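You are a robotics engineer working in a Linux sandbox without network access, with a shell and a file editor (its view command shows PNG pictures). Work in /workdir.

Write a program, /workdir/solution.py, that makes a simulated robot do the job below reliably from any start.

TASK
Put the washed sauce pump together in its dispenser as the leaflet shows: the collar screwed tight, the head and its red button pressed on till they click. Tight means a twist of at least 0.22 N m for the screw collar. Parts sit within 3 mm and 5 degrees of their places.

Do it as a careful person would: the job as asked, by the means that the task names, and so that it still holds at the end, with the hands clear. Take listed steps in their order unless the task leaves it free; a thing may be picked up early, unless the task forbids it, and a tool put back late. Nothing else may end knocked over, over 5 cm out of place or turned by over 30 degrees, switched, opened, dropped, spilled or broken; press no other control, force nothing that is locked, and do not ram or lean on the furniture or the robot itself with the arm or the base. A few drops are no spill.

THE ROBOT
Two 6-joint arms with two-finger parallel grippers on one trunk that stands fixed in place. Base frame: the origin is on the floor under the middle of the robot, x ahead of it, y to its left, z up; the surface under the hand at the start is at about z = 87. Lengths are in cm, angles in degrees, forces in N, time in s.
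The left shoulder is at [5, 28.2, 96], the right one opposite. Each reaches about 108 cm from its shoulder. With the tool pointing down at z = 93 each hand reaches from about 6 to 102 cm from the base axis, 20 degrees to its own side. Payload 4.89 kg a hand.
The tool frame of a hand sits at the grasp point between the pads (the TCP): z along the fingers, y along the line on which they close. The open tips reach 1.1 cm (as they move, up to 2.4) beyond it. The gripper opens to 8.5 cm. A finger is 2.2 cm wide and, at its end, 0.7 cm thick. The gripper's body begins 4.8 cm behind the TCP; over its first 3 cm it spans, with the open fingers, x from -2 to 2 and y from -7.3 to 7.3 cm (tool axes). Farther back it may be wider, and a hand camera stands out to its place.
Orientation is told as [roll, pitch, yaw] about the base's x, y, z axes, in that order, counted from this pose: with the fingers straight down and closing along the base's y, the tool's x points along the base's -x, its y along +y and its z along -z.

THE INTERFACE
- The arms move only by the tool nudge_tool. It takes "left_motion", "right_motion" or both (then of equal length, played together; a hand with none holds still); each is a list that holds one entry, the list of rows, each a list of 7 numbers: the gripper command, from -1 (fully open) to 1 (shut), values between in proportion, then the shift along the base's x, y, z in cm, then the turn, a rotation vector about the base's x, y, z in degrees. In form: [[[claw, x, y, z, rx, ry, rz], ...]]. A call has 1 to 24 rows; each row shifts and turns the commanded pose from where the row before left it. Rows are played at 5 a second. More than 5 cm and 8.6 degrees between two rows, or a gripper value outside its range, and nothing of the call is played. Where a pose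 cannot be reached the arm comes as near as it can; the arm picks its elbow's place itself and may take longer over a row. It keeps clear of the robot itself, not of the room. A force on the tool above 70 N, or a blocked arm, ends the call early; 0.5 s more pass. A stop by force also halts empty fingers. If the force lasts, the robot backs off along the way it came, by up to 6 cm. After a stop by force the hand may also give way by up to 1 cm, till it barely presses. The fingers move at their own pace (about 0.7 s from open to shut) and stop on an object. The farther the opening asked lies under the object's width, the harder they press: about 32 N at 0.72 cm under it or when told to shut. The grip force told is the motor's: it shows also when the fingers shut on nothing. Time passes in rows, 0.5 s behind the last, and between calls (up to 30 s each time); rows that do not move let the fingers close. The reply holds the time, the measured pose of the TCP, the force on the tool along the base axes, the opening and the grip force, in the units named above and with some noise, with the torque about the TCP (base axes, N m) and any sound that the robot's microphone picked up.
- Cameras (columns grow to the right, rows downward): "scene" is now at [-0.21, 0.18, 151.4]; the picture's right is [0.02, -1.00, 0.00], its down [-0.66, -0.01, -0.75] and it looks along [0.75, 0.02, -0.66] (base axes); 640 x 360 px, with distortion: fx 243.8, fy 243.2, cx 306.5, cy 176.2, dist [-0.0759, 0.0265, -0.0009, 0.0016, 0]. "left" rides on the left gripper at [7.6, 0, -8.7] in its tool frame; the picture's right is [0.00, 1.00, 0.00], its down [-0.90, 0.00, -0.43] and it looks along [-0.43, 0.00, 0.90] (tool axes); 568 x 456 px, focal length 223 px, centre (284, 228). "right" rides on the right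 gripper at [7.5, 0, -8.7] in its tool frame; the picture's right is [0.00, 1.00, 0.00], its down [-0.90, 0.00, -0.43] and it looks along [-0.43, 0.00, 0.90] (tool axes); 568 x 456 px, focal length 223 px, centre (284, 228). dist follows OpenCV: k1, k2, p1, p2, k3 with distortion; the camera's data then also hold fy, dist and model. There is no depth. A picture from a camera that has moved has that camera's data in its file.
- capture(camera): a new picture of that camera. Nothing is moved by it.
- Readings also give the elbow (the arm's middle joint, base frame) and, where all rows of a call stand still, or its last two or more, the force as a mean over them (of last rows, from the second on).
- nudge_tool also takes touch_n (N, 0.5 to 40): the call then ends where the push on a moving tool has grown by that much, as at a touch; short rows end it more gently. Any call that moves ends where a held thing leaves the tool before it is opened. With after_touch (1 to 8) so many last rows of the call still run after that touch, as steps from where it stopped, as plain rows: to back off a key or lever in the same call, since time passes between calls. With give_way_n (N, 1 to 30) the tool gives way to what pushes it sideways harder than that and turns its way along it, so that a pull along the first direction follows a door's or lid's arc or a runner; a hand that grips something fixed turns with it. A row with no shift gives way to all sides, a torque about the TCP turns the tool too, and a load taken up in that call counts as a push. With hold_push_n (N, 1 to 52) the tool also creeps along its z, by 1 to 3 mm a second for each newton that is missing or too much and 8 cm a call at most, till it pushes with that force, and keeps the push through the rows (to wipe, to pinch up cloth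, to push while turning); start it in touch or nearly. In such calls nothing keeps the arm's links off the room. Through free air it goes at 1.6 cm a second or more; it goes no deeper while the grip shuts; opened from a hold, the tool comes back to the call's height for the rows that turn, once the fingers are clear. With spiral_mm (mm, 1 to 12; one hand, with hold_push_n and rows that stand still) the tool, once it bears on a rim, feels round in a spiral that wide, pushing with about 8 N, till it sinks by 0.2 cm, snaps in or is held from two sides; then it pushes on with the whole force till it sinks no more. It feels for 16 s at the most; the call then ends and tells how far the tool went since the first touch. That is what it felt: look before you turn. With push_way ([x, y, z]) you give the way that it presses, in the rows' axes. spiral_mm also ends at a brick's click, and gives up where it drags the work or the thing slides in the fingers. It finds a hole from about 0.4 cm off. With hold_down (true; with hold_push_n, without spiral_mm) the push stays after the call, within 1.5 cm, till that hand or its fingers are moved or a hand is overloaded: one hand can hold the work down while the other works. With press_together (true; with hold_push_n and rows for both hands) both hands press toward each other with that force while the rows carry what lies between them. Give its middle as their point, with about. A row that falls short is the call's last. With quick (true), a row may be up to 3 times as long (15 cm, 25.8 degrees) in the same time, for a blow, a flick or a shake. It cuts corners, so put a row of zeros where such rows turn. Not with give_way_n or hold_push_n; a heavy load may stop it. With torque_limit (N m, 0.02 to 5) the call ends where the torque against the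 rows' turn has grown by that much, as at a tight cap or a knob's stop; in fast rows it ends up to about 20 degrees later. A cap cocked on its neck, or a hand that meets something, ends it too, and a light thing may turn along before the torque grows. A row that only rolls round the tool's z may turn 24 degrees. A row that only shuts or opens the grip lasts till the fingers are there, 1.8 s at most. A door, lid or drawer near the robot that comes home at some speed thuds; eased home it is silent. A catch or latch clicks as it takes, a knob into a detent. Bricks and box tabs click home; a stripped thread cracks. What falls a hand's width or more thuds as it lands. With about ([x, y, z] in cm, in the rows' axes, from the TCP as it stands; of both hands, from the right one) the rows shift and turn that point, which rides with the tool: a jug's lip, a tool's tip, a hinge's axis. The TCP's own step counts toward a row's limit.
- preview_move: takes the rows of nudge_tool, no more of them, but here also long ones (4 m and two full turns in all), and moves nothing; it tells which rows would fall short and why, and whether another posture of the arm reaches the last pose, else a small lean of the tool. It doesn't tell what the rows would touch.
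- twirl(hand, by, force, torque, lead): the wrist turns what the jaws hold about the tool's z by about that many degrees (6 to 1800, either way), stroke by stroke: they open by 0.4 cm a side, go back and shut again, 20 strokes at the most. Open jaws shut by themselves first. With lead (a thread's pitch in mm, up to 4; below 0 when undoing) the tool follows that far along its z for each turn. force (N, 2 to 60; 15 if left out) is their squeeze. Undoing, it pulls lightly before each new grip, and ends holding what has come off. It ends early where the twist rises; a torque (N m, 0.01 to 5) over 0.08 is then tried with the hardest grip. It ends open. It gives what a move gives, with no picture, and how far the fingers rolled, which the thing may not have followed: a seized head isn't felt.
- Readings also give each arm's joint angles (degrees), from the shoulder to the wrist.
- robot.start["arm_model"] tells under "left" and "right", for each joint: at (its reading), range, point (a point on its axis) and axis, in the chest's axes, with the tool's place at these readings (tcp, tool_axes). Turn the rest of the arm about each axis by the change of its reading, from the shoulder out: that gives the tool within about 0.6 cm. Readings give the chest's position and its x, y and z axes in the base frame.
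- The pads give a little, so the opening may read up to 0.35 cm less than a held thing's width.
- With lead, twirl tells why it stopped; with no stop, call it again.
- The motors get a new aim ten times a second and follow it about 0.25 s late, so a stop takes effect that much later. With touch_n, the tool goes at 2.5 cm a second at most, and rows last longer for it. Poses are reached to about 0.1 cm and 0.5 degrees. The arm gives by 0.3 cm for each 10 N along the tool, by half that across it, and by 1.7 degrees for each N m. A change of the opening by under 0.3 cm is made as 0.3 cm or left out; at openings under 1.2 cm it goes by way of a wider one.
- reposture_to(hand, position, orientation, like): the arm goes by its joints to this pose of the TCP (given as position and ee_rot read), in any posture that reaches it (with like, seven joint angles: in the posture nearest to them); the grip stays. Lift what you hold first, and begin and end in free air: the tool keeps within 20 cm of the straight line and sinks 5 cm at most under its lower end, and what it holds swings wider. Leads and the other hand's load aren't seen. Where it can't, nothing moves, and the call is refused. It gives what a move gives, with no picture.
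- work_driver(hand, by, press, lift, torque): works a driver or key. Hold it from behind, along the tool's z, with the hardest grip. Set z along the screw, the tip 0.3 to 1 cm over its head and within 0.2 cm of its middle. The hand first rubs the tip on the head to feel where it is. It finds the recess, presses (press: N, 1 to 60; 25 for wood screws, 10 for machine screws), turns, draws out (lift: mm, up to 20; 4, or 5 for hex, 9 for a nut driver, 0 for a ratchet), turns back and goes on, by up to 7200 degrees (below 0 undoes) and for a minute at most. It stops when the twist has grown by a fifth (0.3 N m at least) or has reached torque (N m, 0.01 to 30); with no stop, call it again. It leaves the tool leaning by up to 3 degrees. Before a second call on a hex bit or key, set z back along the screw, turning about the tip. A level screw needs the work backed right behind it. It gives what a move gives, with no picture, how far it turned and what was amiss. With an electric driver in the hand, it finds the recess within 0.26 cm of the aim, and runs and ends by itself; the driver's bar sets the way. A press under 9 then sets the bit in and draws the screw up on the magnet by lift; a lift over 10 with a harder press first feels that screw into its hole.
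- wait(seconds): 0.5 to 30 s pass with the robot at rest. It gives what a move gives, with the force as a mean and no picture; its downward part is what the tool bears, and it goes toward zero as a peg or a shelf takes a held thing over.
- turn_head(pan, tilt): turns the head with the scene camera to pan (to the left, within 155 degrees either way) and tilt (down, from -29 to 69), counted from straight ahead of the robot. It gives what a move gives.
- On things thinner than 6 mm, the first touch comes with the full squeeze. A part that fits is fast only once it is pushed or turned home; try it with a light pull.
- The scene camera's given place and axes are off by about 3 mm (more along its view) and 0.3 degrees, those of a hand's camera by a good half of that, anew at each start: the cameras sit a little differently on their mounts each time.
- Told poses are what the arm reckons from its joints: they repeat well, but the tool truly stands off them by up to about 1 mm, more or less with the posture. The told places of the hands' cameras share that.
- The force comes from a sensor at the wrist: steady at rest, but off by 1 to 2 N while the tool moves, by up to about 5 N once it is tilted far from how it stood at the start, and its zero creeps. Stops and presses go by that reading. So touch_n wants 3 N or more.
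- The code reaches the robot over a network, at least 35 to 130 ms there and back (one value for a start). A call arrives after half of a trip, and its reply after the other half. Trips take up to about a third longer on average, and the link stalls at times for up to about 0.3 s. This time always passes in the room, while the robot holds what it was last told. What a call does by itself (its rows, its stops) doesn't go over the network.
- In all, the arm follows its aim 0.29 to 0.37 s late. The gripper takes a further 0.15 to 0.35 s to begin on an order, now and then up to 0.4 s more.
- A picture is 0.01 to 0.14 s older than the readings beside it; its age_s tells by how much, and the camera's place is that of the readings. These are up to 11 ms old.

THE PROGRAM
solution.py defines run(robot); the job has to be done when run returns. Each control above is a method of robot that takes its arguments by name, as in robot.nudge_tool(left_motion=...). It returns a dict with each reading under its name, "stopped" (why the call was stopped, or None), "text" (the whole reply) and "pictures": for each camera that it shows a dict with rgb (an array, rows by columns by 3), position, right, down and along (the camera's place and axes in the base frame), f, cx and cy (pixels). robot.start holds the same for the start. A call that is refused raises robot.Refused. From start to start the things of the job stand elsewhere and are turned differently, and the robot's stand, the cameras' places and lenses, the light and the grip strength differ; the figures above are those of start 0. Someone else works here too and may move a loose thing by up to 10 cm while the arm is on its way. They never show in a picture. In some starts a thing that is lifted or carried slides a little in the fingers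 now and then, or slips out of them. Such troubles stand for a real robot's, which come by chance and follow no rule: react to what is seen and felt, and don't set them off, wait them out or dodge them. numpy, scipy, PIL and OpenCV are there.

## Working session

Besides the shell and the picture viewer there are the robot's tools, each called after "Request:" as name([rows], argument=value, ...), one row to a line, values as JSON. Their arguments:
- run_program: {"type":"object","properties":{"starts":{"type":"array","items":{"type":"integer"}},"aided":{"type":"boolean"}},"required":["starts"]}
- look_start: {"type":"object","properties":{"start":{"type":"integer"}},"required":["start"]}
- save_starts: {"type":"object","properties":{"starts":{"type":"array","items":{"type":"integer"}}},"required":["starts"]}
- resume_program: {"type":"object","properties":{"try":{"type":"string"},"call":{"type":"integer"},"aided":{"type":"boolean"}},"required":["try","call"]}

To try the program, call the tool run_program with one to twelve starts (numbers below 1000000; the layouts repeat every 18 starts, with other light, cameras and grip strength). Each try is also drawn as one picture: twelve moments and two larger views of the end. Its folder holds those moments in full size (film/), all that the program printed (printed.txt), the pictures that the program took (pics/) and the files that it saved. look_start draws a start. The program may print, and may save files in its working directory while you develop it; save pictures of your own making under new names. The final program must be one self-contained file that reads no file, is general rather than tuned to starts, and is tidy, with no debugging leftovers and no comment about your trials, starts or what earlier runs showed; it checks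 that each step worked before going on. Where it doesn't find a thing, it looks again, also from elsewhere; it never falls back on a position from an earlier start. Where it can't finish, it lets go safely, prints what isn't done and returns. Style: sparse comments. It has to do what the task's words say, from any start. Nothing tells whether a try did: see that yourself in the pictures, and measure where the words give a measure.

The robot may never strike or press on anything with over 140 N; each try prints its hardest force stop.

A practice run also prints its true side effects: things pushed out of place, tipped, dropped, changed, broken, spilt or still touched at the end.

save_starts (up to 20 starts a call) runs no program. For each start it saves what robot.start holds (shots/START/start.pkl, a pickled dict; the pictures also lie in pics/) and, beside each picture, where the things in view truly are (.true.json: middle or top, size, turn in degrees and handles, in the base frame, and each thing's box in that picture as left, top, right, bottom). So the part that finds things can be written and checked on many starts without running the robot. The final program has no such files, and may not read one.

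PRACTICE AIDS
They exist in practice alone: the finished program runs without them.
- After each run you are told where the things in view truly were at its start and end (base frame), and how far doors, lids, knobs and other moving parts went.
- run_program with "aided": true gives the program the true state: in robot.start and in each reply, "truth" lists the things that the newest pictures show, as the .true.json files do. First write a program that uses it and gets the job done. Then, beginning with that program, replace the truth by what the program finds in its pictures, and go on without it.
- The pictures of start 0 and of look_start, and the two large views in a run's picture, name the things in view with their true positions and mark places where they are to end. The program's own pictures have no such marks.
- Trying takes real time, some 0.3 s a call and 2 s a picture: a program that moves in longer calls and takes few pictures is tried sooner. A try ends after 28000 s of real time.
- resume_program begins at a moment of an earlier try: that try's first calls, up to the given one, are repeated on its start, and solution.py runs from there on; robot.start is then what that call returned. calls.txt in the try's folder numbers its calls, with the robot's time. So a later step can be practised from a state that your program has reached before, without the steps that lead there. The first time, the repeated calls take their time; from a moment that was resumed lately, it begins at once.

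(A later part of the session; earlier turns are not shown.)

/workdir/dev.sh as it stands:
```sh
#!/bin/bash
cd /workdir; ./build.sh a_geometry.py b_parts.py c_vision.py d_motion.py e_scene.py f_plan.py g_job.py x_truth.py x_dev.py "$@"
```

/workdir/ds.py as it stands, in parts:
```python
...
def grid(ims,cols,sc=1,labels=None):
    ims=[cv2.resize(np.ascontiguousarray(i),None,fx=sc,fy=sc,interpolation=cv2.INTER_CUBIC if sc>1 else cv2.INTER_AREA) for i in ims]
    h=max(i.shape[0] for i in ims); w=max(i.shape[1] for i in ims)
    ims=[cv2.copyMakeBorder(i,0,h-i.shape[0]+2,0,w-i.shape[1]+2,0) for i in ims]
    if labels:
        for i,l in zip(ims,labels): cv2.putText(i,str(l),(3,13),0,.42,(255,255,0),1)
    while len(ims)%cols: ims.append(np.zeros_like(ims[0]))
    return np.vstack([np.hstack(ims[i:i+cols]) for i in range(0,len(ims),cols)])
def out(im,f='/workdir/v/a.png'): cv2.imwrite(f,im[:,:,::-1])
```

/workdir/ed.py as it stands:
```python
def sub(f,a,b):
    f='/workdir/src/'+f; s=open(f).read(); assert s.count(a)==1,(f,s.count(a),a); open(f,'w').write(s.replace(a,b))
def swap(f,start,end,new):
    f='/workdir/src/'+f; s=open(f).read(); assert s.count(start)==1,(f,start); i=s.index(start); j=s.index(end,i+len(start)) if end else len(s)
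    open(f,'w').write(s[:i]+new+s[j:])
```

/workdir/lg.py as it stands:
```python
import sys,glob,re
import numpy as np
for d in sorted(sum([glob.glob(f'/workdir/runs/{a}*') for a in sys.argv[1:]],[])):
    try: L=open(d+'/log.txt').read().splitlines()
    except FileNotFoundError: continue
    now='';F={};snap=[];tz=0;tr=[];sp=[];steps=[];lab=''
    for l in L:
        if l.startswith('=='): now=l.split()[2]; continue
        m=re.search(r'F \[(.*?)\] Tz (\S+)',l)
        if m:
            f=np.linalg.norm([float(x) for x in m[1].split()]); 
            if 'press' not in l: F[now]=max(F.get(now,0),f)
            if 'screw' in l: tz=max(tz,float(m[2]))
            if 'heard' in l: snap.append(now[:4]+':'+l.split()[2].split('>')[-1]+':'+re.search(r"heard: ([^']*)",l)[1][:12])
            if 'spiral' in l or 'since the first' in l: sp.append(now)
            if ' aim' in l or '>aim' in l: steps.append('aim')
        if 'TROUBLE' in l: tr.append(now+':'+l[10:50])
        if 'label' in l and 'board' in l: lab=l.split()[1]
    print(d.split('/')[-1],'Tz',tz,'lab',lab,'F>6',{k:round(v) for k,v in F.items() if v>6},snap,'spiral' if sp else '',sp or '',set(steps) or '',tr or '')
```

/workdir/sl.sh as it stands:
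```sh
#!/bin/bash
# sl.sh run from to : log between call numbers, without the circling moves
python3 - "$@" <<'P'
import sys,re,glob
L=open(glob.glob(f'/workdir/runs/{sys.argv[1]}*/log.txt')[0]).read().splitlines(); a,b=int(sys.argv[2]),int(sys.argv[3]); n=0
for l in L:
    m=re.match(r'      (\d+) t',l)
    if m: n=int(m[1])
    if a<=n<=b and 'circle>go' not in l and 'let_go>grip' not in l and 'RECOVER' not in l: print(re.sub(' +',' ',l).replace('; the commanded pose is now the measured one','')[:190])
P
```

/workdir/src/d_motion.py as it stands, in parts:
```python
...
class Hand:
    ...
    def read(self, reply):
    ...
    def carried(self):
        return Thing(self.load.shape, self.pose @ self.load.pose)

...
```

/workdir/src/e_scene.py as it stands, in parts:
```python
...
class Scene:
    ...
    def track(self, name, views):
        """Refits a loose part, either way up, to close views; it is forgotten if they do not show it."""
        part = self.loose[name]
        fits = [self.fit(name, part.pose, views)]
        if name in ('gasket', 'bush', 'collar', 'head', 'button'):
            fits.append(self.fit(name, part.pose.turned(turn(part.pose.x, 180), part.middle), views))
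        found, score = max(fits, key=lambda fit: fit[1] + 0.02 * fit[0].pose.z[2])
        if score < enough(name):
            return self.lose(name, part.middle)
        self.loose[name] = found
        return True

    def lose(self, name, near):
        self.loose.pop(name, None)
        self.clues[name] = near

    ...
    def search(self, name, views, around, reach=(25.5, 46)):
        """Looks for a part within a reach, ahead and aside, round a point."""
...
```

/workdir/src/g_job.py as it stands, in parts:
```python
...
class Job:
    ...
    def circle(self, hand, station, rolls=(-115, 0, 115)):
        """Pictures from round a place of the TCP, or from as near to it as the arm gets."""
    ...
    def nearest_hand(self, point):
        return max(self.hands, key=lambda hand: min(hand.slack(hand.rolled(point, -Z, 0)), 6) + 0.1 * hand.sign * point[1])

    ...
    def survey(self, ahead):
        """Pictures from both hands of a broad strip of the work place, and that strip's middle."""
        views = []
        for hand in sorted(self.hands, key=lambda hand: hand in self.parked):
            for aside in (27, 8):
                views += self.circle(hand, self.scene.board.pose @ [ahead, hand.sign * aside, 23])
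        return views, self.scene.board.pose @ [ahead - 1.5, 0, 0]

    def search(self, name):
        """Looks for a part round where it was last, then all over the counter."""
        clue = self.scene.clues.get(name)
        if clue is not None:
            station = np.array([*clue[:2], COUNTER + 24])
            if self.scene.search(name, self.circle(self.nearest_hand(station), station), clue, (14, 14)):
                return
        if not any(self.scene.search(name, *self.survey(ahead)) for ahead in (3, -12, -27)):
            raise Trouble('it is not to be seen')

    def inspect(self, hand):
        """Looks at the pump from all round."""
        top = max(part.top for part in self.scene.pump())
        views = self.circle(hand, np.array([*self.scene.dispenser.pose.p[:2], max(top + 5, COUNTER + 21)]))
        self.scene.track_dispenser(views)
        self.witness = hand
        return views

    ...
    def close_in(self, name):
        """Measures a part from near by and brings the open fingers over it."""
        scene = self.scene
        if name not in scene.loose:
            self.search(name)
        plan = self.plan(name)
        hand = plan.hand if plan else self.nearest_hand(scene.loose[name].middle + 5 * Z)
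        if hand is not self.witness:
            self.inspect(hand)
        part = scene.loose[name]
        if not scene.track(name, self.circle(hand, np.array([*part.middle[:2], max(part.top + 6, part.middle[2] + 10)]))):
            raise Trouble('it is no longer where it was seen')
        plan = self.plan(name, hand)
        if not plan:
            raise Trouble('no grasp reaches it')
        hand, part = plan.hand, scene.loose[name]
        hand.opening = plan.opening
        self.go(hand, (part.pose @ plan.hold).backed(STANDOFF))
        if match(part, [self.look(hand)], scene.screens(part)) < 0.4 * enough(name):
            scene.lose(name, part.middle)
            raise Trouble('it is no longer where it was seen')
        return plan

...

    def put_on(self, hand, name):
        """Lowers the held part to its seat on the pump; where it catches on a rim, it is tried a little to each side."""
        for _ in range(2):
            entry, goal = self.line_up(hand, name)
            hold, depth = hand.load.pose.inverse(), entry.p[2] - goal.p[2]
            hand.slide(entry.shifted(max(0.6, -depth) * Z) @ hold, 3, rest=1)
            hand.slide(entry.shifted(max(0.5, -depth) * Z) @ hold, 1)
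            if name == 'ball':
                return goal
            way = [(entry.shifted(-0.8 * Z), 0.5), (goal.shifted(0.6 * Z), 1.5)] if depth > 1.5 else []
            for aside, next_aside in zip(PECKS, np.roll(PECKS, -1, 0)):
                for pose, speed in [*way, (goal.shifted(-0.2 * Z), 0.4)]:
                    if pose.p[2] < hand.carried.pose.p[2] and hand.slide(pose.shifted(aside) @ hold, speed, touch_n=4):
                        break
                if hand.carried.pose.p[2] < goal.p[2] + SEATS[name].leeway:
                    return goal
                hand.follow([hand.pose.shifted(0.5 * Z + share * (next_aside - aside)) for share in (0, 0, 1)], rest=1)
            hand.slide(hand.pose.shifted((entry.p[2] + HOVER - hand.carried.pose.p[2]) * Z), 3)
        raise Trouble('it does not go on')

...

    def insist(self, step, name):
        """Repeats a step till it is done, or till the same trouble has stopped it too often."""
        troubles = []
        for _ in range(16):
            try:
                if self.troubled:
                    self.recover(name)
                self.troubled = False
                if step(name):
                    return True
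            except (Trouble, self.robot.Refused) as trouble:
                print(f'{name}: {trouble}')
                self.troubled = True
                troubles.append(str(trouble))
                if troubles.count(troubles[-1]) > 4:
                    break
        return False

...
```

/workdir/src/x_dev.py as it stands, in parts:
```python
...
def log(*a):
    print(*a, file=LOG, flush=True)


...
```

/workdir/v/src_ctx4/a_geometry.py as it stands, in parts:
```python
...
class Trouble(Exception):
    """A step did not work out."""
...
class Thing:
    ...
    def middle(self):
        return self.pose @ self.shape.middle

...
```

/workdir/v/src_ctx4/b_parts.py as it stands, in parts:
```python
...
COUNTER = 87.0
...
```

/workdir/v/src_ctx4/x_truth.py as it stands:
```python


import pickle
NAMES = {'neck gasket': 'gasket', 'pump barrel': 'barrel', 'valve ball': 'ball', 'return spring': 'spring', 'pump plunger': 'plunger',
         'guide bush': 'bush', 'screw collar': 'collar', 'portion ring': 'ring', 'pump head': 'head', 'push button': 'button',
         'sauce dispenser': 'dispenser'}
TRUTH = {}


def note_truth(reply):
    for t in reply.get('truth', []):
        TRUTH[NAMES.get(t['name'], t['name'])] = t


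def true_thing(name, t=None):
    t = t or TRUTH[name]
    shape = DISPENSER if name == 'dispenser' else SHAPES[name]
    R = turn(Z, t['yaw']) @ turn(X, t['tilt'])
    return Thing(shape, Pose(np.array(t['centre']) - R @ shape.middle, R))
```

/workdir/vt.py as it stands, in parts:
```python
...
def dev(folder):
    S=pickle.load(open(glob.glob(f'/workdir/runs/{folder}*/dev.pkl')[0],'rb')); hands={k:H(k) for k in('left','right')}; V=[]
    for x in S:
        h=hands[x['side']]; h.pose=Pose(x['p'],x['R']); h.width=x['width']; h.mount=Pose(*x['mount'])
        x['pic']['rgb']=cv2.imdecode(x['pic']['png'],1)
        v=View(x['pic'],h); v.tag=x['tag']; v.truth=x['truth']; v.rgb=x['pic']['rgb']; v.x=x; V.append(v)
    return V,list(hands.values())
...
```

```bash
cd /workdir; head -qn1 runs/025_*/log.txt; python3 lg.py 025 | cut -c1-330; L=$(grep -n '== fit button' runs/025_start107/log.txt | cut -d: -f2 | awk '{print $5}'); ./sl.sh 025_start107 410 502 | grep -v 'go [lr] \|dispenser\|plan\|track'
```

```text
FAULTS {'ball'} {'ring', 'spring', 'collar', 'barrel', 'head', 'gasket', 'button', 'bush'} True -11.12364988230592
FAULTS set() {'collar', 'button', 'gasket', 'ring', 'spring', 'plunger', 'barrel'} True 0.0
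FAULTS {'ball'} {'button', 'plunger', 'bush', 'collar', 'head', 'ring'} False -0.0
FAULTS {'ball'} {'gasket', 'ring', 'button', 'spring', 'barrel', 'plunger', 'bush'} False 0.0
FAULTS {'ball'} {'gasket', 'plunger', 'spring', 'button', 'collar', 'head', 'bush', 'ring'} True -0.0
FAULTS {'ball'} {'plunger', 'barrel', 'collar', 'bush', 'ring', 'spring'} True -5.237061638057212
025_start106 Tz 0.38 lab 179.8542530896471 F>6 {} ['barr:go:thud', 'ball:go:thud', 'ball:grip:thud', 'spri:go:thud', 'head:press:snap', 'butt:grip:snap']   {'aim'} ['barrel:it slipped out of the fingers', 'barrel:it does not go on', 'ball:it slipped out of the fingers', 'spring:it slipped out of the fingers']
025_start107 Tz 0.41 lab -179.9820690628864 F>6 {} ['ball:grip:thud', 'head:press:snap', 'butt:grip:snap']    
025_start108 Tz 0.45 lab 179.90084807502944 F>6 {} ['ball:grip:thud', 'head:press_held:snap', 'butt:press_held:snap']    ['ball:it slipped out of the fingers']
025_start109 Tz 0 lab  F>6 {} []    ['barrel:it does not go on', 'ball:it slipped out of the fingers', 'ball:it is no longer where it was seen', 'ball:it is no longer where it was seen', 'ball:it is no longer where it was seen', 'ball:it is no longer where it was seen', 'ball:it is no longer where it was seen']
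025_start110 Tz 0 lab  F>6 {} ['gask:let_go:thud, thud', 'gask:go:thud']    ['gasket:it is not to be seen', 'gasket:it is not to be seen', 'gasket:it is not to be seen', 'gasket:it is not to be seen', 'gasket:it is not to be seen']
025_start111 Tz 0.4 lab -179.9234912752515 F>6 {} ['ball:go:thud', 'coll:go:thud', 'head:press:snap', 'butt:grip:snap']   {'aim'} ['ball:it slipped out of the fingers', 'collar:it slipped out of the fingers', 'head:it is no longer where it was seen']
 sits head True [-0.02 -0.13 0.43] tilt 1.9 yaw -89.9 | true [ 0. -2.8 108. ] tilt 1 yaw -90.0
== press head call 411
 414 t952 _run_code>press r [ 60.91 -0.81 111.34] [-0. 0. 90.] w 1.4 F [0.1 0.1 1.6] Tz 0.01 TOUCH 
 415 t954 _run_code>press r [ 60.94 -0.76 110.69] [-1. -0. 90.] w 1.4 F [-0.5 -0.3 32.8] Tz 0.0 ['heard: snap']
 416 t956 _run_code>press r [ 60.87 -0.83 113.5 ] [-0. 0. 90.] w 1.4 F [ 0.4 0.2 -0.1] Tz 0.0 
 sits head True [ 0.01 -0.09 -0.14] tilt 1.6 yaw -89.8 | true [ 0. -2.8 107.5] tilt 0 yaw -90.0
== aim head call 422
== fit button call 422
 423 t973 go>park r [ 38.05 -47.96 119.95] [ -0. 0. -35.] w 8.53 F [0.2 0.1 0.5] Tz 0.0 
 439 t1012 fit>pick_up l [58.17 9.61 90.39] [ -0. 0. -44.] w 5.05 F [ 0. -0.4 1. ] Tz -0.01 
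 440 t1014 pick_up>grip l [58.17 9.61 90.4 ] [ -0. 0. -44.] w 2.97 F [ 0. -0.2 1. ] Tz -0.02 
 441 t1015 fit>pick_up l [58.22 9.61 94.44] [ -0. 0. -44.] w 2.97 F [ 0.1 -0.7 0.3] Tz 0.0 
 load button m 0.52>0.53 before err [-0. 0. 0.05] tilt 0.4/0 after err [0.03 0. 0.06] tilt 0.7/0 w 2.97 disp 0.65
SKEW button [ 0.41 -0.1 0. ]
 445 t1024 fit>put_on l [ 60.53 -0.35 112.25] [ 0. -0. -30.] w 2.97 F [-0.1 -0.4 0.7] Tz -0.01 
 446 t1024 fit>put_on l [ 60.51 -0.34 112.13] [ -0. -1. -30.] w 2.97 F [-0.3 -0.6 0.3] Tz 0.0 
 447 t1027 fit>put_on l [ 60.54 -0.33 111.66] [ -0. -0. -30.] w 2.97 F [-0.3 -0.6 1.5] Tz -0.02 TOUCH 
 448 t1029 fit>put_on l [ 60.77 -0.34 112.14] [ 0. -0. -30.] w 2.97 F [-0.7 -0.5 0.9] Tz -0.01 
 449 t1031 fit>put_on l [ 60.77 -0.36 111.67] [ 0. -0. -30.] w 2.97 F [0.2 0.4 1.8] Tz -0.01 TOUCH 
 450 t1033 fit>put_on l [ 60.39 -0.35 112.09] [ 0. -0. -30.] w 2.97 F [ 0. -0.3 0.8] Tz -0.02 
 451 t1036 fit>put_on l [ 60.33 -0.34 111.67] [ 0. -0. -30.] w 2.97 F [-0.3 -0.5 1.6] Tz 0.0 TOUCH 
 452 t1037 fit>put_on l [ 60.7 -0.16 112.12] [ 0. -0. -30.] w 2.97 F [-0.7 -0.6 0.2] Tz 0.0 
 453 t1040 fit>put_on l [ 60.65 -0.15 111.64] [ 0. -0. -30.] w 2.97 F [-0.4 0. 1.4] Tz 0.0 TOUCH 
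 454 t1041 fit>put_on l [ 60.45 -0.53 112.14] [ 0. -0. -30.] w 2.97 F [ 0.2 -0.3 0.4] Tz 0.0 
 455 t1044 fit>put_on l [ 60.46 -0.55 111.66] [ 0. -0. -30.] w 2.97 F [-0.1 0.2 1.5] Tz 0.0 TOUCH 
 456 t1045 fit>put_on l [ 60.51 -0.19 112.16] [ 0. -0. -30.] w 2.97 F [ 0. -0.9 0.3] Tz -0.01 
 457 t1048 fit>put_on l [ 60.49 -0.17 111.65] [ -0. -1. -30.] w 2.97 F [-0.3 -0.7 1.6] Tz -0.01 TOUCH 
 458 t1050 fit>put_on l [ 60.67 -0.53 112.12] [ -0. -1. -30.] w 2.97 F [ 0.2 -0.3 0.3] Tz -0.01 
 459 t1052 fit>put_on l [ 60.69 -0.52 111.68] [ 0. -0. -30.] w 2.97 F [-0.1 0.2 1.5] Tz -0.03 TOUCH 
 460 t1054 fit>put_on l [ 61.01 -0.24 112.14] [ 0. -0. -30.] w 2.97 F [-0.2 -0.7 1.2] Tz 0.0 
 461 t1056 fit>put_on l [ 61.01 -0.25 111.66] [ 0. -0. -30.] w 2.97 F [-0.4 -0.4 1.2] Tz 0.0 TOUCH 
 462 t1058 fit>put_on l [ 60.78 -0.03 112.12] [ 0. -0. -30.] w 2.97 F [ 0.2 -0.8 0.6] Tz -0.02 
 463 t1061 fit>put_on l [ 60.76 -0.01 111.64] [ 0. -0. -30.] w 2.97 F [ 0.2 -0.6 1.5] Tz 0.01 TOUCH 
 464 t1062 fit>put_on l [ 60.47 0.09 112.11] [ 0. -0. -30.] w 2.97 F [ 0.4 -0.1 0.7] Tz 0.0 
 465 t1065 fit>put_on l [ 60.47 0.04 111.66] [ -0. -1. -30.] w 2.97 F [ 0.4 -0.6 1.8] Tz 0.01 TOUCH 
 466 t1067 fit>put_on l [ 60.16 -0.13 112.13] [ -0. -1. -30.] w 2.97 F [-0.5 -0.5 0.5] Tz 0.0 
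 467 t1069 fit>put_on l [ 60.16 -0.15 111.67] [ -0. -1. -30.] w 2.97 F [ 0.2 -0.5 1.8] Tz 0.01 TOUCH 
 468 t1071 fit>put_on l [ 60.14 -0.48 112.09] [ -0. -0. -30.] w 2.97 F [ 0.2 -0.3 0.3] Tz -0.01 
 469 t1074 fit>put_on l [ 60.15 -0.47 111.66] [ -0. -0. -30.] w 2.97 F [ 0. -0.5 1.4] Tz 0.0 TOUCH 
 470 t1075 fit>put_on l [ 60.39 -0.73 112.13] [ -0. -1. -30.] w 2.97 F [-0.4 -0.5 0.2] Tz 0.0 
 471 t1078 fit>put_on l [ 60.37 -0.74 111.65] [ -0. -0. -30.] w 2.97 F [-0.1 -1.1 1.2] Tz 0.0 TOUCH 
 472 t1079 fit>put_on l [ 60.71 -0.79 112.12] [ -0. -0. -30.] w 2.97 F [-0.3 -0.7 0.3] Tz -0.01 
 473 t1082 fit>put_on l [ 60.72 -0.77 111.67] [ -0. -0. -30.] w 2.97 F [-0.4 -0.7 1.3] Tz 0.0 TOUCH 
 474 t1084 fit>put_on l [ 60.95 -0.56 112.12] [ -0. -0. -30.] w 2.97 F [ 0.2 -0.5 0.4] Tz -0.01 
 475 t1088 fit>put_on l [ 60.93 -0.59 111.1 ] [ -0. -0. -30.] w 2.97 F [-0.4 -0.8 1.8] Tz 0.01 TOUCH 
 476 t1089 fit>press_held l [ 60.94 -0.59 111.09] [ -0. -0. -30.] w 2.97 F [-0.3 -0.5 5.2] Tz 0.0 
 477 t1090 fit>press_held l [ 60.93 -0.59 111.09] [ -0. -0. -30.] w 2.97 F [-0.3 -0.7 3.4] Tz -0.01 
 sits button True [-0.02 -0.12 0.15] tilt 0.5 yaw -10.5 | true [ 0. -0.1 109.2] tilt 0 yaw -161.0
== press button call 485
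 487 t1115 _run_code>press l [ 60.95 -0.46 112.21] [ 0. -0. -10.] w 0.0 F [ 0. -0.5 4.2] Tz -0.02 
 488 t1117 _run_code>press l [ 60.94 -0.51 112.16] [ -0. -1. -10.] w 0.0 F [-0.9 0.4 33.9] Tz -0.01 
 489 t1119 _run_code>press l [ 60.84 -0.48 114.94] [ 0. -0. -10.] w 0.0 F [-0.4 -0.8 0.3] Tz -0.04 
 sits button True [-0.03 -0.11 0.12] tilt 1.4 yaw -0.9 | true [ 0. -0.1 109.2] tilt 0 yaw -161.0
== check head call 495
 sits head True [ 0. -0.09 0.01] tilt 0.6 yaw -89.9 | true [ 0. -2.8 107.5] tilt 0 yaw -90.0
== withdraw hands call 501
 502 t1150 withdraw>park l [ 37.99 47.91 120.07] [-0. 0. 35.] w 8.53 F [-0.3 -1. 0.7] Tz -0.02 
```

```bash
cd /workdir; ./sl.sh 025_start110 26 60 | grep -v 'dispenser'; echo; ./sl.sh 025_start106 100 114; ./sl.sh 025_start106 295 303;  ./sl.sh 025_start111 235 243
```

```text
 27 t76 go>park r [ 38.04 -47.97 120.03] [ 0. -0. -35.] w 8.51 F [-0.3 0.5 -0.9] Tz -0.01 
 track gasket True [56.53 5.53 88.73] 0.65 err [0.03 0.03 0.03] tilt 0.0/0
 plan gasket left cost 0.03 final True lean 0/0 open 2.05 hold [1.11 1.11 2.92]
 41 t111 close_in>go l [56.92 7.12 95.62] [ -0. 0. -16.] w 2.07 F [ 0.6 0.1 -0.4] Tz 0.02 
 43 t114 fit>pick_up l [56.93 7.02 92. ] [ 0. 0. -16.] w 2.07 F [ 1. -0.2 0.1] Tz 0.02 
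 44 t118 fit>pick_up l [56.99 6.99 91.02] [ 0. -0. -16.] w 2.07 F [ 0.4 0.4 -0.3] Tz 0.02 
 45 t119 pick_up>grip l [56.99 6.98 91.02] [ 0. -0. -16.] w 1.2 F [ 0.4 0.3 -0.5] Tz 0.02 
 46 t121 fit>pick_up l [56.95 6.99 95.03] [ 0. -0. -16.] w 1.2 F [ 0.2 1.1 -0.6] Tz -0.01 
 47 t126 line_up>go l [ 56.84 -9.03 104.16] [ -1. -0. -30.] w 1.15 F [ 0.1 0.4 -0.9] Tz 0.0 
 load gasket m 0.45>0.56 before err [ 0.01 0.1 -0.01] tilt 0.6/1 after err [ 0.05 0.05 -0.03] tilt 0.8/1 w 1.15 disp 0.65
SKEW gasket [-0.19 -0.26 0. ]
 49 t128 fit>put_on l [ 56.94 -8.78 102.3 ] [ 0. -1. -30.] w 1.15 F [ 0.5 0.6 -0.1] Tz 0.02 
 50 t129 fit>put_on l [ 57.01 -8.79 102.19] [ 0. -1. -30.] w 1.15 F [ 0.6 0.5 -0.4] Tz 0.01 
 51 t132 fit>put_on l [ 56.99 -8.83 101.73] [ 0. -1. -30.] w 1.15 F [0.6 0.2 0.4] Tz -0.01 TOUCH 
 53 t135 fit>let_go l [ 56.95 -8.82 106.22] [ 0. -1. -30.] w 2.07 F [ 0. -0.2 -0.8] Tz -0.03 
 sits gasket False None | true [ -2.6 4.7 107. ] tilt 2 yaw 141.0
 60 t154 go>park l [ 41.11 38.08 118.03] [-0. -0. -4.] w 8.51 F [-0.1 -0.2 -0.7] Tz 0.0 

 track barrel True [75. 10.46 92.7 ] 0.73 err [-0. -0.04 0. ] tilt 0.0/0
 plan barrel left cost 0.18 final True lean 0/0 open 5.30 hold [ 0. 0. 11.29]
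 107 t260 close_in>go l [ 75.04 10.41 103.66] [-0. 0. -8.] w 5.3 F [ 0. -0.3 0.4] Tz -0.01 
 109 t265 fit>pick_up l [75.05 10.4 98.98] [-0. 0. -8.] w 5.3 F [ 0.6 -0.4 0.1] Tz 0.02 
 110 t266 pick_up>grip l [75.05 10.41 98.99] [-0. 0. -8.] w 3.26 F [0.2 0.2 0.1] Tz 0.01 
 111 t268 fit>pick_up l [ 75.02 10.39 103.02] [-0. 0. -8.] w 3.26 F [0.5 0. 0. ] Tz 0.01 
 112 t271 line_up>go l [ 70.1 1.72 111.92] [ 0. -0. -20.] w 2.55 F [0.2 0.5 0.3] Tz 0.02 stopped in row 13 (left hand): the held thing left the tool ['heard: thud']
 TROUBLE it slipped out of the fingers
 114 t275 recover>let_go l [ 70.08 1.7 116.4 ] [ 0. -0. -20.] w 3.43 F [-0.1 -0.3 0.4] Tz 0.02 
 track spring True [60.62 15.33 90.05] 0.43 err [ 0.02 -0.07 0.05] tilt 0.0/0
 plan spring left cost 0.00 final True lean 0/0 open 4.10 hold [0. 0. 5.63]
 297 t678 close_in>go l [60.6 15.34 97.86] [ -0. 0. -15.] w 4.11 F [0.2 0. 1.3] Tz 0.02 
 299 t682 fit>pick_up l [60.61 15.32 93.38] [ -0. 0. -14.] w 4.11 F [ 0. -0.6 0.6] Tz 0.02 
 300 t684 pick_up>grip l [60.62 15.32 93.39] [ -0. 0. -14.] w 2.07 F [ 0.2 -0.2 0.2] Tz 0.01 
 301 t686 fit>pick_up l [60.56 15.3 97.37] [ -0. 0. -14.] w 2.07 F [0.5 0.1 0.1] Tz 0.01 
 302 t690 line_up>go l [ 64.54 0.4 107.86] [ 0. 0. -26.] w 1.5 F [ 0. -0.4 0.4] Tz 0.02 stopped in row 17 (left hand): the held thing left the tool ['heard: thud']
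 TROUBLE it slipped out of the fingers
 track collar True [ 56.64 -11.97 90.05] 0.42 err [ 0.04 0.03 -0.05] tilt 0.0/0
 plan collar right cost 0.08 final True lean 0/0 open 7.50 hold [0. 0. 4.81]
 237 t557 close_in>go r [ 56.61 -11.96 97.14] [ 0. 0. 62.] w 7.49 F [ 0. -0.3 -0.2] Tz 0.0 
 239 t561 fit>pick_up r [ 56.57 -11.96 92.63] [ 0. 0. 62.] w 7.49 F [-0.1 -0.6 0.2] Tz -0.02 
 240 t563 pick_up>grip r [ 56.57 -11.96 92.63] [ 0. 0. 62.] w 5.45 F [-0.3 -0.8 0.2] Tz 0.0 
 241 t565 fit>pick_up r [ 56.56 -11.96 96.62] [ 0. 0. 62.] w 5.45 F [ 0. -0.3 -0.6] Tz -0.02 
 242 t568 line_up>go r [ 56.59 -11.97 110. ] [ 0. 0. 62.] w 4.69 F [ 0. -0.5 0.4] Tz -0.01 stopped in row 9 (right hand): the held thing left the tool ['heard: thud']
 TROUBLE it slipped out of the fingers
```

```bash
cd /workdir; grep -h -B3 -A2 'grip.*snap' runs/025_start1*/log.txt | sed 's/  */ /g' | cut -c1-170; cat > t18.py <<'E'
from vt import *
V,hands=dev('025_start110')
vs=[v for v in V if 47<=v.x['call']<=58]
print([(v.x['call'],v.x['why']) for v in vs])
out(grid([v.rgb[::-1,::-1] for v in vs[:3]],3))
E
python3 t18.py; grep -A8 'SKEW gasket' runs/025_start110/log.txt | sed 's/  */ /g' | cut -c1-170; grep -h -A7 'load gasket' runs/02[015]*/log.txt | grep -B1 'let_go>grip' | grep put_on | awk '{print $7,$8, $NF}' | tr '\n' '|'
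```

```text
 619 t1405 fit>put_on l [ 65.85 -5.26 111.16] [ 0. -0. -30.] w 2.96 F [0.4 0.2 2.4] Tz 0.02 TOUCH 
 620 t1406 fit>press_held l [ 65.85 -5.29 111.14] [ 0. -0. -30.] w 2.96 F [0.5 0. 5.2] Tz 0.01 
 621 t1407 fit>press_held l [ 65.86 -5.26 111.15] [ 0. -0. -30.] w 2.96 F [ 0.7 -0.6 4.2] Tz 0.01 
 622 t1409 let_go>grip l [ 65.88 -5.26 111.01] [ 0. -0. -30.] w 3.84 F [ 0.6 -0.6 0.9] Tz 0.03 ['heard: snap']
 623 t1411 fit>let_go l [ 65.86 -5.25 115.54] [ 0. -0. -30.] w 3.88 F [ 0.5 -0.7 0.8] Tz 0.0 
 624 t1415 circle>go l [ 65.84 -5.52 114.49] [ 0. -0. -143.] w 8.53 F [-0.3 0. 0.8] Tz 0.02 
--
 475 t1088 fit>put_on l [ 60.93 -0.59 111.1 ] [ -0. -0. -30.] w 2.97 F [-0.4 -0.8 1.8] Tz 0.01 TOUCH 
 476 t1089 fit>press_held l [ 60.94 -0.59 111.09] [ -0. -0. -30.] w 2.97 F [-0.3 -0.5 5.2] Tz 0.0 
 477 t1090 fit>press_held l [ 60.93 -0.59 111.09] [ -0. -0. -30.] w 2.97 F [-0.3 -0.7 3.4] Tz -0.01 
 478 t1092 let_go>grip l [ 60.97 -0.59 110.99] [ -0. -0. -30.] w 3.83 F [-0.1 -0.6 0.7] Tz 0.01 ['heard: snap']
 479 t1094 fit>let_go l [ 60.94 -0.47 115.49] [ -0. -0. -30.] w 3.83 F [ 0.1 -1. -0.2] Tz -0.02 
 480 t1098 circle>go l [ 60.95 -0.5 114.7 ] [ 0. 0. -142.] w 8.53 F [-0.2 -0.1 0.6] Tz -0.01 
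--
 501 t1187 fit>put_on l [ 55.83 -0.39 111.2 ] [ 0. -1. -30.] w 2.97 F [-1.5 0. 1.1] Tz 0.0 TOUCH 
 502 t1188 fit>press_held l [ 55.83 -0.4 111.18] [ 0. -1. -30.] w 2.97 F [-1.2 -0.1 4.6] Tz 0.0 
 503 t1190 fit>press_held l [ 55.82 -0.4 111.19] [ 0. -1. -30.] w 2.97 F [-1.2 -0.1 3.1] Tz -0.01 
 504 t1192 let_go>grip l [ 55.93 -0.43 111.05] [ 0. -1. -30.] w 3.89 F [-1. -0.5 0.3] Tz 0.0 ['heard: snap']
 505 t1193 fit>let_go l [ 55.83 -0.34 115.51] [ 0. -1. -30.] w 3.89 F [-1.1 -0.8 -0.8] Tz -0.02 
 506 t1198 circle>go l [ 55.98 -0.34 114.64] [ 0. 0. -143.] w 8.51 F [-1.1 -0.5 0.3] Tz 0.0 
[(48, 'see_load'), (55, 'inspect'), (57, 'inspect')]
SKEW gasket [-0.19 -0.26 0. ]
 49 t128 fit>put_on l [ 56.94 -8.78 102.3 ] [ 0. -1. -30.] w 1.15 F [ 0.5 0.6 -0.1] Tz 0.02 
 50 t129 fit>put_on l [ 57.01 -8.79 102.19] [ 0. -1. -30.] w 1.15 F [ 0.6 0.5 -0.4] Tz 0.01 
 51 t132 fit>put_on l [ 56.99 -8.83 101.73] [ 0. -1. -30.] w 1.15 F [0.6 0.2 0.4] Tz -0.01 TOUCH 
 52 t133 let_go>grip l [ 56.99 -8.83 101.73] [ 0. -1. -30.] w 2.07 F [ 0.4 -0.2 -0.3] Tz 0.01 
 53 t135 fit>let_go l [ 56.95 -8.82 106.22] [ 0. -1. -30.] w 2.07 F [ 0. -0.2 -0.8] Tz -0.03 
 54 t139 circle>go l [ 56.02 -10.38 107.94] [ 0. -0. 79.] w 8.51 F [ 1. 0.2 -0.4] Tz -0.01 
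 56 t144 circle>go l [ 56. -10.56 107.97] [ 0. 0. -36.] w 8.51 F [ 0.7 -0.1 -0.9] Tz 0.01 
 58 t149 circle>go l [ 56. -10.45 107.94] [ -0. 0. -151.] w 8.51 F [ 1. 0. -0.1] Tz -0.01 
6.01 101.43] 0.01|-4.21 101.39] 0.0|0.95 101.46] 0.01|0.78 101.43] TOUCH|-8.92 101.34] 0.01|5.91 101.4 0.02|0.83 101.52] 0.02|-9.16 101.37] 0.0|0.83 101.34] 0.03|5.84 101.44] 0.02|11.1 101.37] 0.02|0.81 101.36] 0.0|0.81 101.41] 0.03|0.89 101.35] TOUCH|-9.11 101.3 0.0|-9.18 101.31] 0.0|0.88 101.37] -0.02|5.91 101.41] 0.02|-4.49 101.68] TOUCH|-4.13 101.37] 0.04|0.96 101.72] TOUCH|0.81 101.36] -0.01|5.95 101.37] 0.03|1.31 101.72] TOUCH|0.9 101.46] TOUCH|-8.83 101.73] TOUCH|0.86 101.45] 0.01|
```

View /workdir/v/a.png

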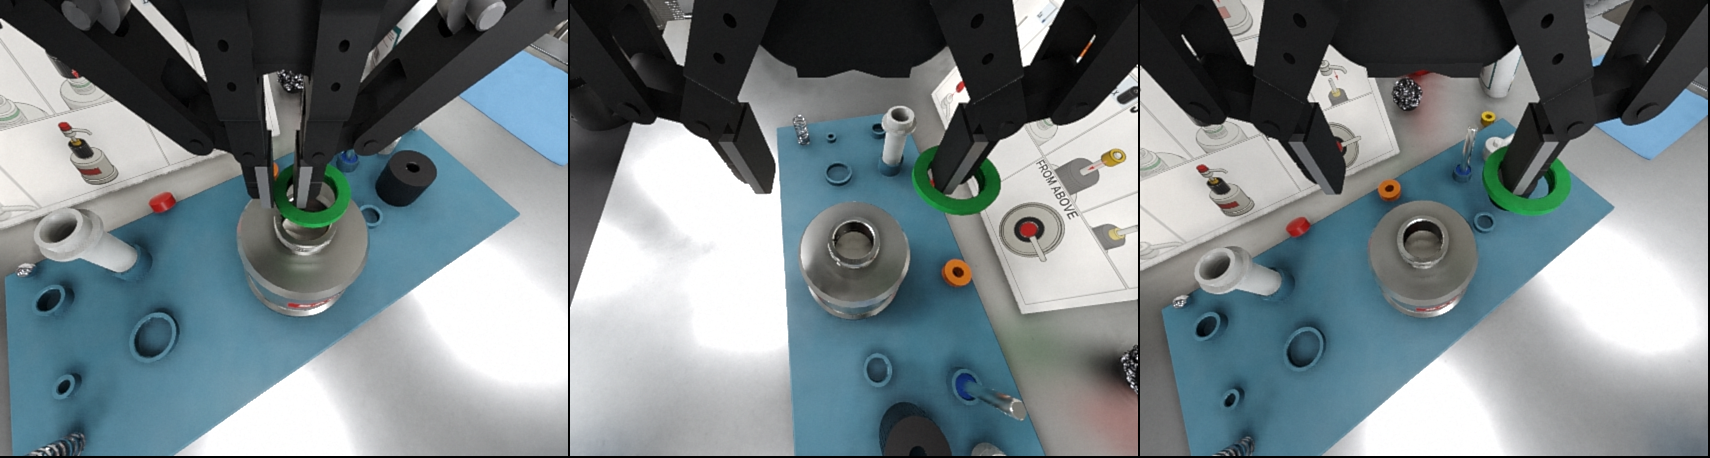

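```bash
cd /workdir; python3 - <<'E'
import re,glob
for f in sorted(glob.glob('runs/025*/log.txt')):
    L=open(f).read().splitlines()
    for i,l in enumerate(L):
        if l.startswith('SKEW'):
            zs=[];F=0
            for m in L[i+1:]:
                if 'put_on' not in m: break
                if 'TOUCH' in m: zs.append(float(re.search(r'\[(.*?)\]',m)[1].split()[2]))
                last=re.search(r'\[(.*?)\]',m)[1].split()[2]
            s=[x for x in L[i+1:] if x.startswith('  sits') or 'TROUBLE' in x][0]
            print(f[13:16],re.sub(' +',' ',l[5:]),len(zs),zs[:2],zs[-1:],'end',last,re.sub(' +',' ',s)[:34])
E
grep -E 'search ball|track ball' runs/025_start1{06,08,09,11}/log.txt | cut -c18-150; grep -E 'search head|track head' runs/025_start111/log.txt
```

```text
t10 gasket [0.12 0.36 0. ] 1 [101.68] [101.68] end 101.68  sits gasket False [-0.42 -0.65 0.
t10 barrel [-0.29 -0.25 0. ] 15 [110.68, 110.69] [104.51] end 113.2  TROUBLE it does not go on
t10 spring [ 0.25 -0.08 0. ] 1 [106.45] [106.45] end 103.29  sits spring True None | true [ 0.
t10 bush [ 0.19 -0.25 0. ] 1 [110.55] [110.55] end 103.32  sits bush True [-0.04 0.12 -0.02]
t10 collar [0.27 0.19 0. ] 9 [108.06, 108.06] [103.86] end 103.86  sits collar True [ 0. -0.01 0.05]
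t10 ring [-0.1 -0.42 0. ] 5 [109.94, 109.94] [105.06] end 105.06  sits ring True [-0.07 0.17 0.13] 
t10 head [-0.29 0.03 0. ] 3 [110.05, 110.05] [109.8] end 109.8  sits head True [-0.02 0.03 0.58] 
t10 button [-0.21 -0.27 0. ] 3 [111.7, 111.7] [111.16] end 111.16  sits button True [-0.02 0.12 0.14
t10 gasket [ 0.27 -0.12 0. ] 1 [101.72] [101.72] end 101.72  sits gasket False [-0.49 -0.22 0.
t10 barrel [0.26 0.22 0. ] 4 [110.34, 110.29] [102.3] end 102.3  sits barrel True [-0.15 -0.02 0.1
t10 spring [-0.43 0.13 0. ] 10 [106.43, 106.42] [106.41] end 103.24  sits spring True None | true [ 0.
t10 plunger [ 0.01 -0.27 0. ] 1 [107.49] [107.49] end 107.49  sits plunger True [-0.06 0.21 0.0
t10 collar [-0.21 0.17 0. ] 6 [104.63, 104.64] [103.5] end 103.5  sits collar True [-0.02 -0.01 -0.
t10 ring [-0.33 0.18 0. ] 10 [109.95, 109.97] [109.97] end 105.08  sits ring True [-0.02 0.03 0.03] 
t10 button [ 0.41 -0.1 0. ] 15 [111.66, 111.67] [111.1] end 111.1  sits button True [-0.02 -0.12 0.1
t10 plunger [0.34 0.28 0. ] 2 [110.39, 107.42] [107.42] end 107.42  sits plunger True [ 0.01 -0.21 0.
t10 bush [-0.32 0.01 0. ] 3 [110.57, 110.56] [103.37] end 103.37  sits bush True [ 0.02 -0.1 -0.02]
t10 collar [0.32 0.01 0. ] 2 [108.04, 103.55] [103.55] end 103.55  sits collar True [-0.03 -0.03 0.0
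t10 ring [-0.03 0.32 0. ] 1 [105.7] [105.7] end 105.7  sits ring True [-0.01 -0.04 0.1 ]
t10 head [0.14 0.23 0. ] 1 [109.92] [109.92] end 109.92  sits head True [ 0. -0.07 -0.06] 
t10 button [0.36 0.03 0. ] 2 [111.74, 111.18] [111.18] end 111.18  sits button True [ 0.07 -0.04 -0.
t10 gasket [-0.14 -0.41 0. ] 1 [101.72] [101.72] end 101.72  sits gasket False [0.08 0.53 0.36
t10 barrel [ 0.05 -0.4 0. ] 15 [110.56, 110.48] [110.43] end 113.19  TROUBLE it does not go on
t11 gasket [-0.19 -0.26 0. ] 1 [101.73] [101.73] end 101.73  sits gasket False None | true [ -
t11 barrel [ 0.34 -0.08 0. ] 2 [110.28, 102.19] [102.19] end 102.19  sits barrel True [-0.25 0.07 0.07
t11 spring [-0.19 0.3 0. ] 3 [106.44, 106.43] [106.05] end 103.28  sits spring True None | true [ 0.
t11 plunger [ 0.01 -0.38 0. ] 7 [110.56, 110.55] [107.72] end 107.72  sits plunger True [-0.02 0.19 0.1
t11 bush [0.15 0.26 0. ] 2 [110.5, 103.67] [103.67] end 103.67  sits bush True [ 0.04 -0.22 -0. ]
t11 collar [ 0.29 -0.21 0. ] 15 [108.79, 108.81] [105.44] end 111.11  sits collar True [-0.05 -0.06 -0.
t11 ring [-0.16 0.41 0. ] 10 [109.9, 109.9] [105.01] end 105.01  sits ring True [-0.12 -0.05 0.05]
/log.txt:  search ball [67.44 -5.38 87.8 ] True [71.17 20.5  88.57] 0.37 err [ 0.07  0.   -0.03] tilt 0.0/0
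/log.txt:  track ball True [71.15 20.48 88.57] 0.28 err [ 0.05 -0.02 -0.03] tilt 0.0/0
/log.txt:  search ball [ 69.33  11.3  103.55] True [69.91 14.17 88.57] 0.28 err [ 0.01  0.07 -0.03] tilt 0.0/19
/log.txt:  track ball True [69.97 14.15 88.57] 0.2 err [ 0.07  0.05 -0.03] tilt 0.0/19
/log.txt:  search ball [67.79  4.43 87.8 ] True [55.63 25.78 87.77] 0.51 err [ 0.03 -0.02 -0.03] tilt 0.0/0
/log.txt:  track ball True [55.65 25.78 87.77] 0.43 err [ 0.05 -0.02 -0.03] tilt 0.0/0
/log.txt:  search ball [ 55.16  25.8  102.25] True [55.57 25.81 87.77] 0.47 err [ 0.07  0.01 -0.03] tilt 0.0/1
/log.txt:  track ball True [55.55 25.84 87.77] 0.47 err [ 0.05  0.04 -0.03] tilt 0.0/1
/log.txt:  search ball [57.48 -0.66 87.8 ] True [50.26 14.04 88.57] 0.29 err [-0.04  0.04 -0.03] tilt 0.0/0
/log.txt:  track ball True [50.27 13.99 88.57] 0.23 err [-0.03 -0.01 -0.03] tilt 0.0/0
/log.txt:  search ball [ 54.98   2.04 105.43] False None None 
/log.txt:  search ball [57.51 -0.51 87.79] True [34.21 41.4  87.77] 0.16 err [ -8.49 -34.3    0.47] tilt 0.0/105
/log.txt:  track ball None None None 
/log.txt:  search ball [34.21 41.4  87.77] False None None 
/log.txt:  search ball [57.51 -0.51 87.79] True [34.19 41.94 87.77] 0.16 err [ -8.51 -33.76   0.47] tilt 0.0/105
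/log.txt:  track ball None None None 
/log.txt:  search ball [34.19 41.94 87.77] False None None 
/log.txt:  search ball [57.51 -0.51 87.79] True [ 33.4  -41.89  87.77] 0.15 err [  -9.3  -117.59    0.47] tilt 0.0/105
/log.txt:  track ball None None None 
/log.txt:  search ball [ 33.4  -41.89  87.77] False None None 
/log.txt:  search ball [57.51 -0.51 87.79] True [34.56 42.21 87.77] 0.17 err [ -8.14 -33.49   0.47] tilt 0.0/105
/log.txt:  track ball None None None 
/log.txt:  search ball [34.56 42.21 87.77] False None None 
/log.txt:  search ball [57.51 -0.51 87.79] True [ 33.62 -41.63  87.77] 0.16 err [  -9.08 -117.33    0.47] tilt 0.0/105
/log.txt:  track ball None None None 
/log.txt:  search ball [57.42 -0.42 87.8 ] True [48.36 28.12 88.57] 0.39 err [-0.04  0.02 -0.03] tilt 0.0/0
/log.txt:  track ball True [48.39 28.16 88.57] 0.39 err [-0.01  0.06 -0.03] tilt 0.0/0
/log.txt:  search ball [ 50.36  20.6  103.15] True [49.68 23.   88.57] 0.33 err [-0.02  0.1  -0.03] tilt 0.0/37
/log.txt:  track ball True [49.74 22.94 88.57] 0.25 err [ 0.04  0.04 -0.03] tilt 0.0/37
  search head [57.42 -0.42 87.8 ] True [ 57.85 -22.28  89.35] 0.7 err [0.05 0.12 0.05] tilt 0.0/0
  track head True [ 57.85 -22.29  89.35] 0.74 err [0.05 0.01 0.05] tilt 0.0/0
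  search head [ 57.85 -22.29  89.35] True [ 60.9  -16.14  89.35] 0.77 err [-0.    0.06  0.05] tilt 0.0/0
  track head True [ 60.94 -16.17  89.35] 0.75 err [0.04 0.03 0.05] tilt 0.0/0
```

```bash
cd /workdir; cat > e3.py <<'E'
from ed import *
swap('g_job.py', "    def search(self, name):", "    def inspect(self, hand):", '''    def track(self, name, hand=None):
        """Measures a loose part from near by; tells whether it is there."""
        part = self.scene.loose[name]
        station = np.array([*part.middle[:2], max(part.top + 6, part.middle[2] + 10)])
        return self.scene.track(name, self.circle(hand or self.nearest_hand(station), station))

    def search(self, name):
        """Looks for a part round where it was last, then all over the counter."""
        scene = self.scene
        if name in scene.clues:
            station = np.array([*scene.clues[name][:2], COUNTER + 24])
            if scene.search(name, self.circle(self.nearest_hand(station), station), station, (14, 14)) and self.track(name):
                return
        for ahead in (3, -12, -27):
            if scene.search(name, *self.survey(ahead)) and self.track(name):
                return
        scene.misses.clear()
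        raise Trouble('it is not to be seen')

''')
sub('g_job.py', """        part = scene.loose[name]
        if not scene.track(name, self.circle(hand, np.array([*part.middle[:2], max(part.top + 6, part.middle[2] + 10)]))):
""", """        if not self.track(name, hand):
""")
sub('e_scene.py', "            return self.lose(name, part.middle)\n", "            self.lose(name, part.middle)\n            return False\n")
sub('x_dev.py', """    def insist(self, step, name):
""", """    def put_on(self, hand, name):
        goal = super().put_on(hand, name)
        log(f'  STOP {name} {hand.carried.pose.p[2] - goal.p[2]:.2f}')
        return goal

    def insist(self, step, name):
""")
E
python3 e3.py; cat >> src/x_fault.py <<'E'


class CockJob(FaultJob):
    cocked = False

    def still_sits(self, name, **where):
        seated = super().still_sits(name, **where)
        if name == 'collar' and P_COCK and not self.cocked:
            self.cocked = True
            return False
        return seated


DevJob = CockJob
E
cat > src/x_cfg.py <<'E'


SEED = 3
P_DROP = {'*': 0.35, 'ball': 0.0, 'head': 0.8, 'gasket': 0.8, 'spring': 0.6}
P_SKEW = 0.0
P_PRESS = 0.0
P_COCK = 1
E
./dev.sh x_cfg.py x_fault.py
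```

```text
(no output)
```

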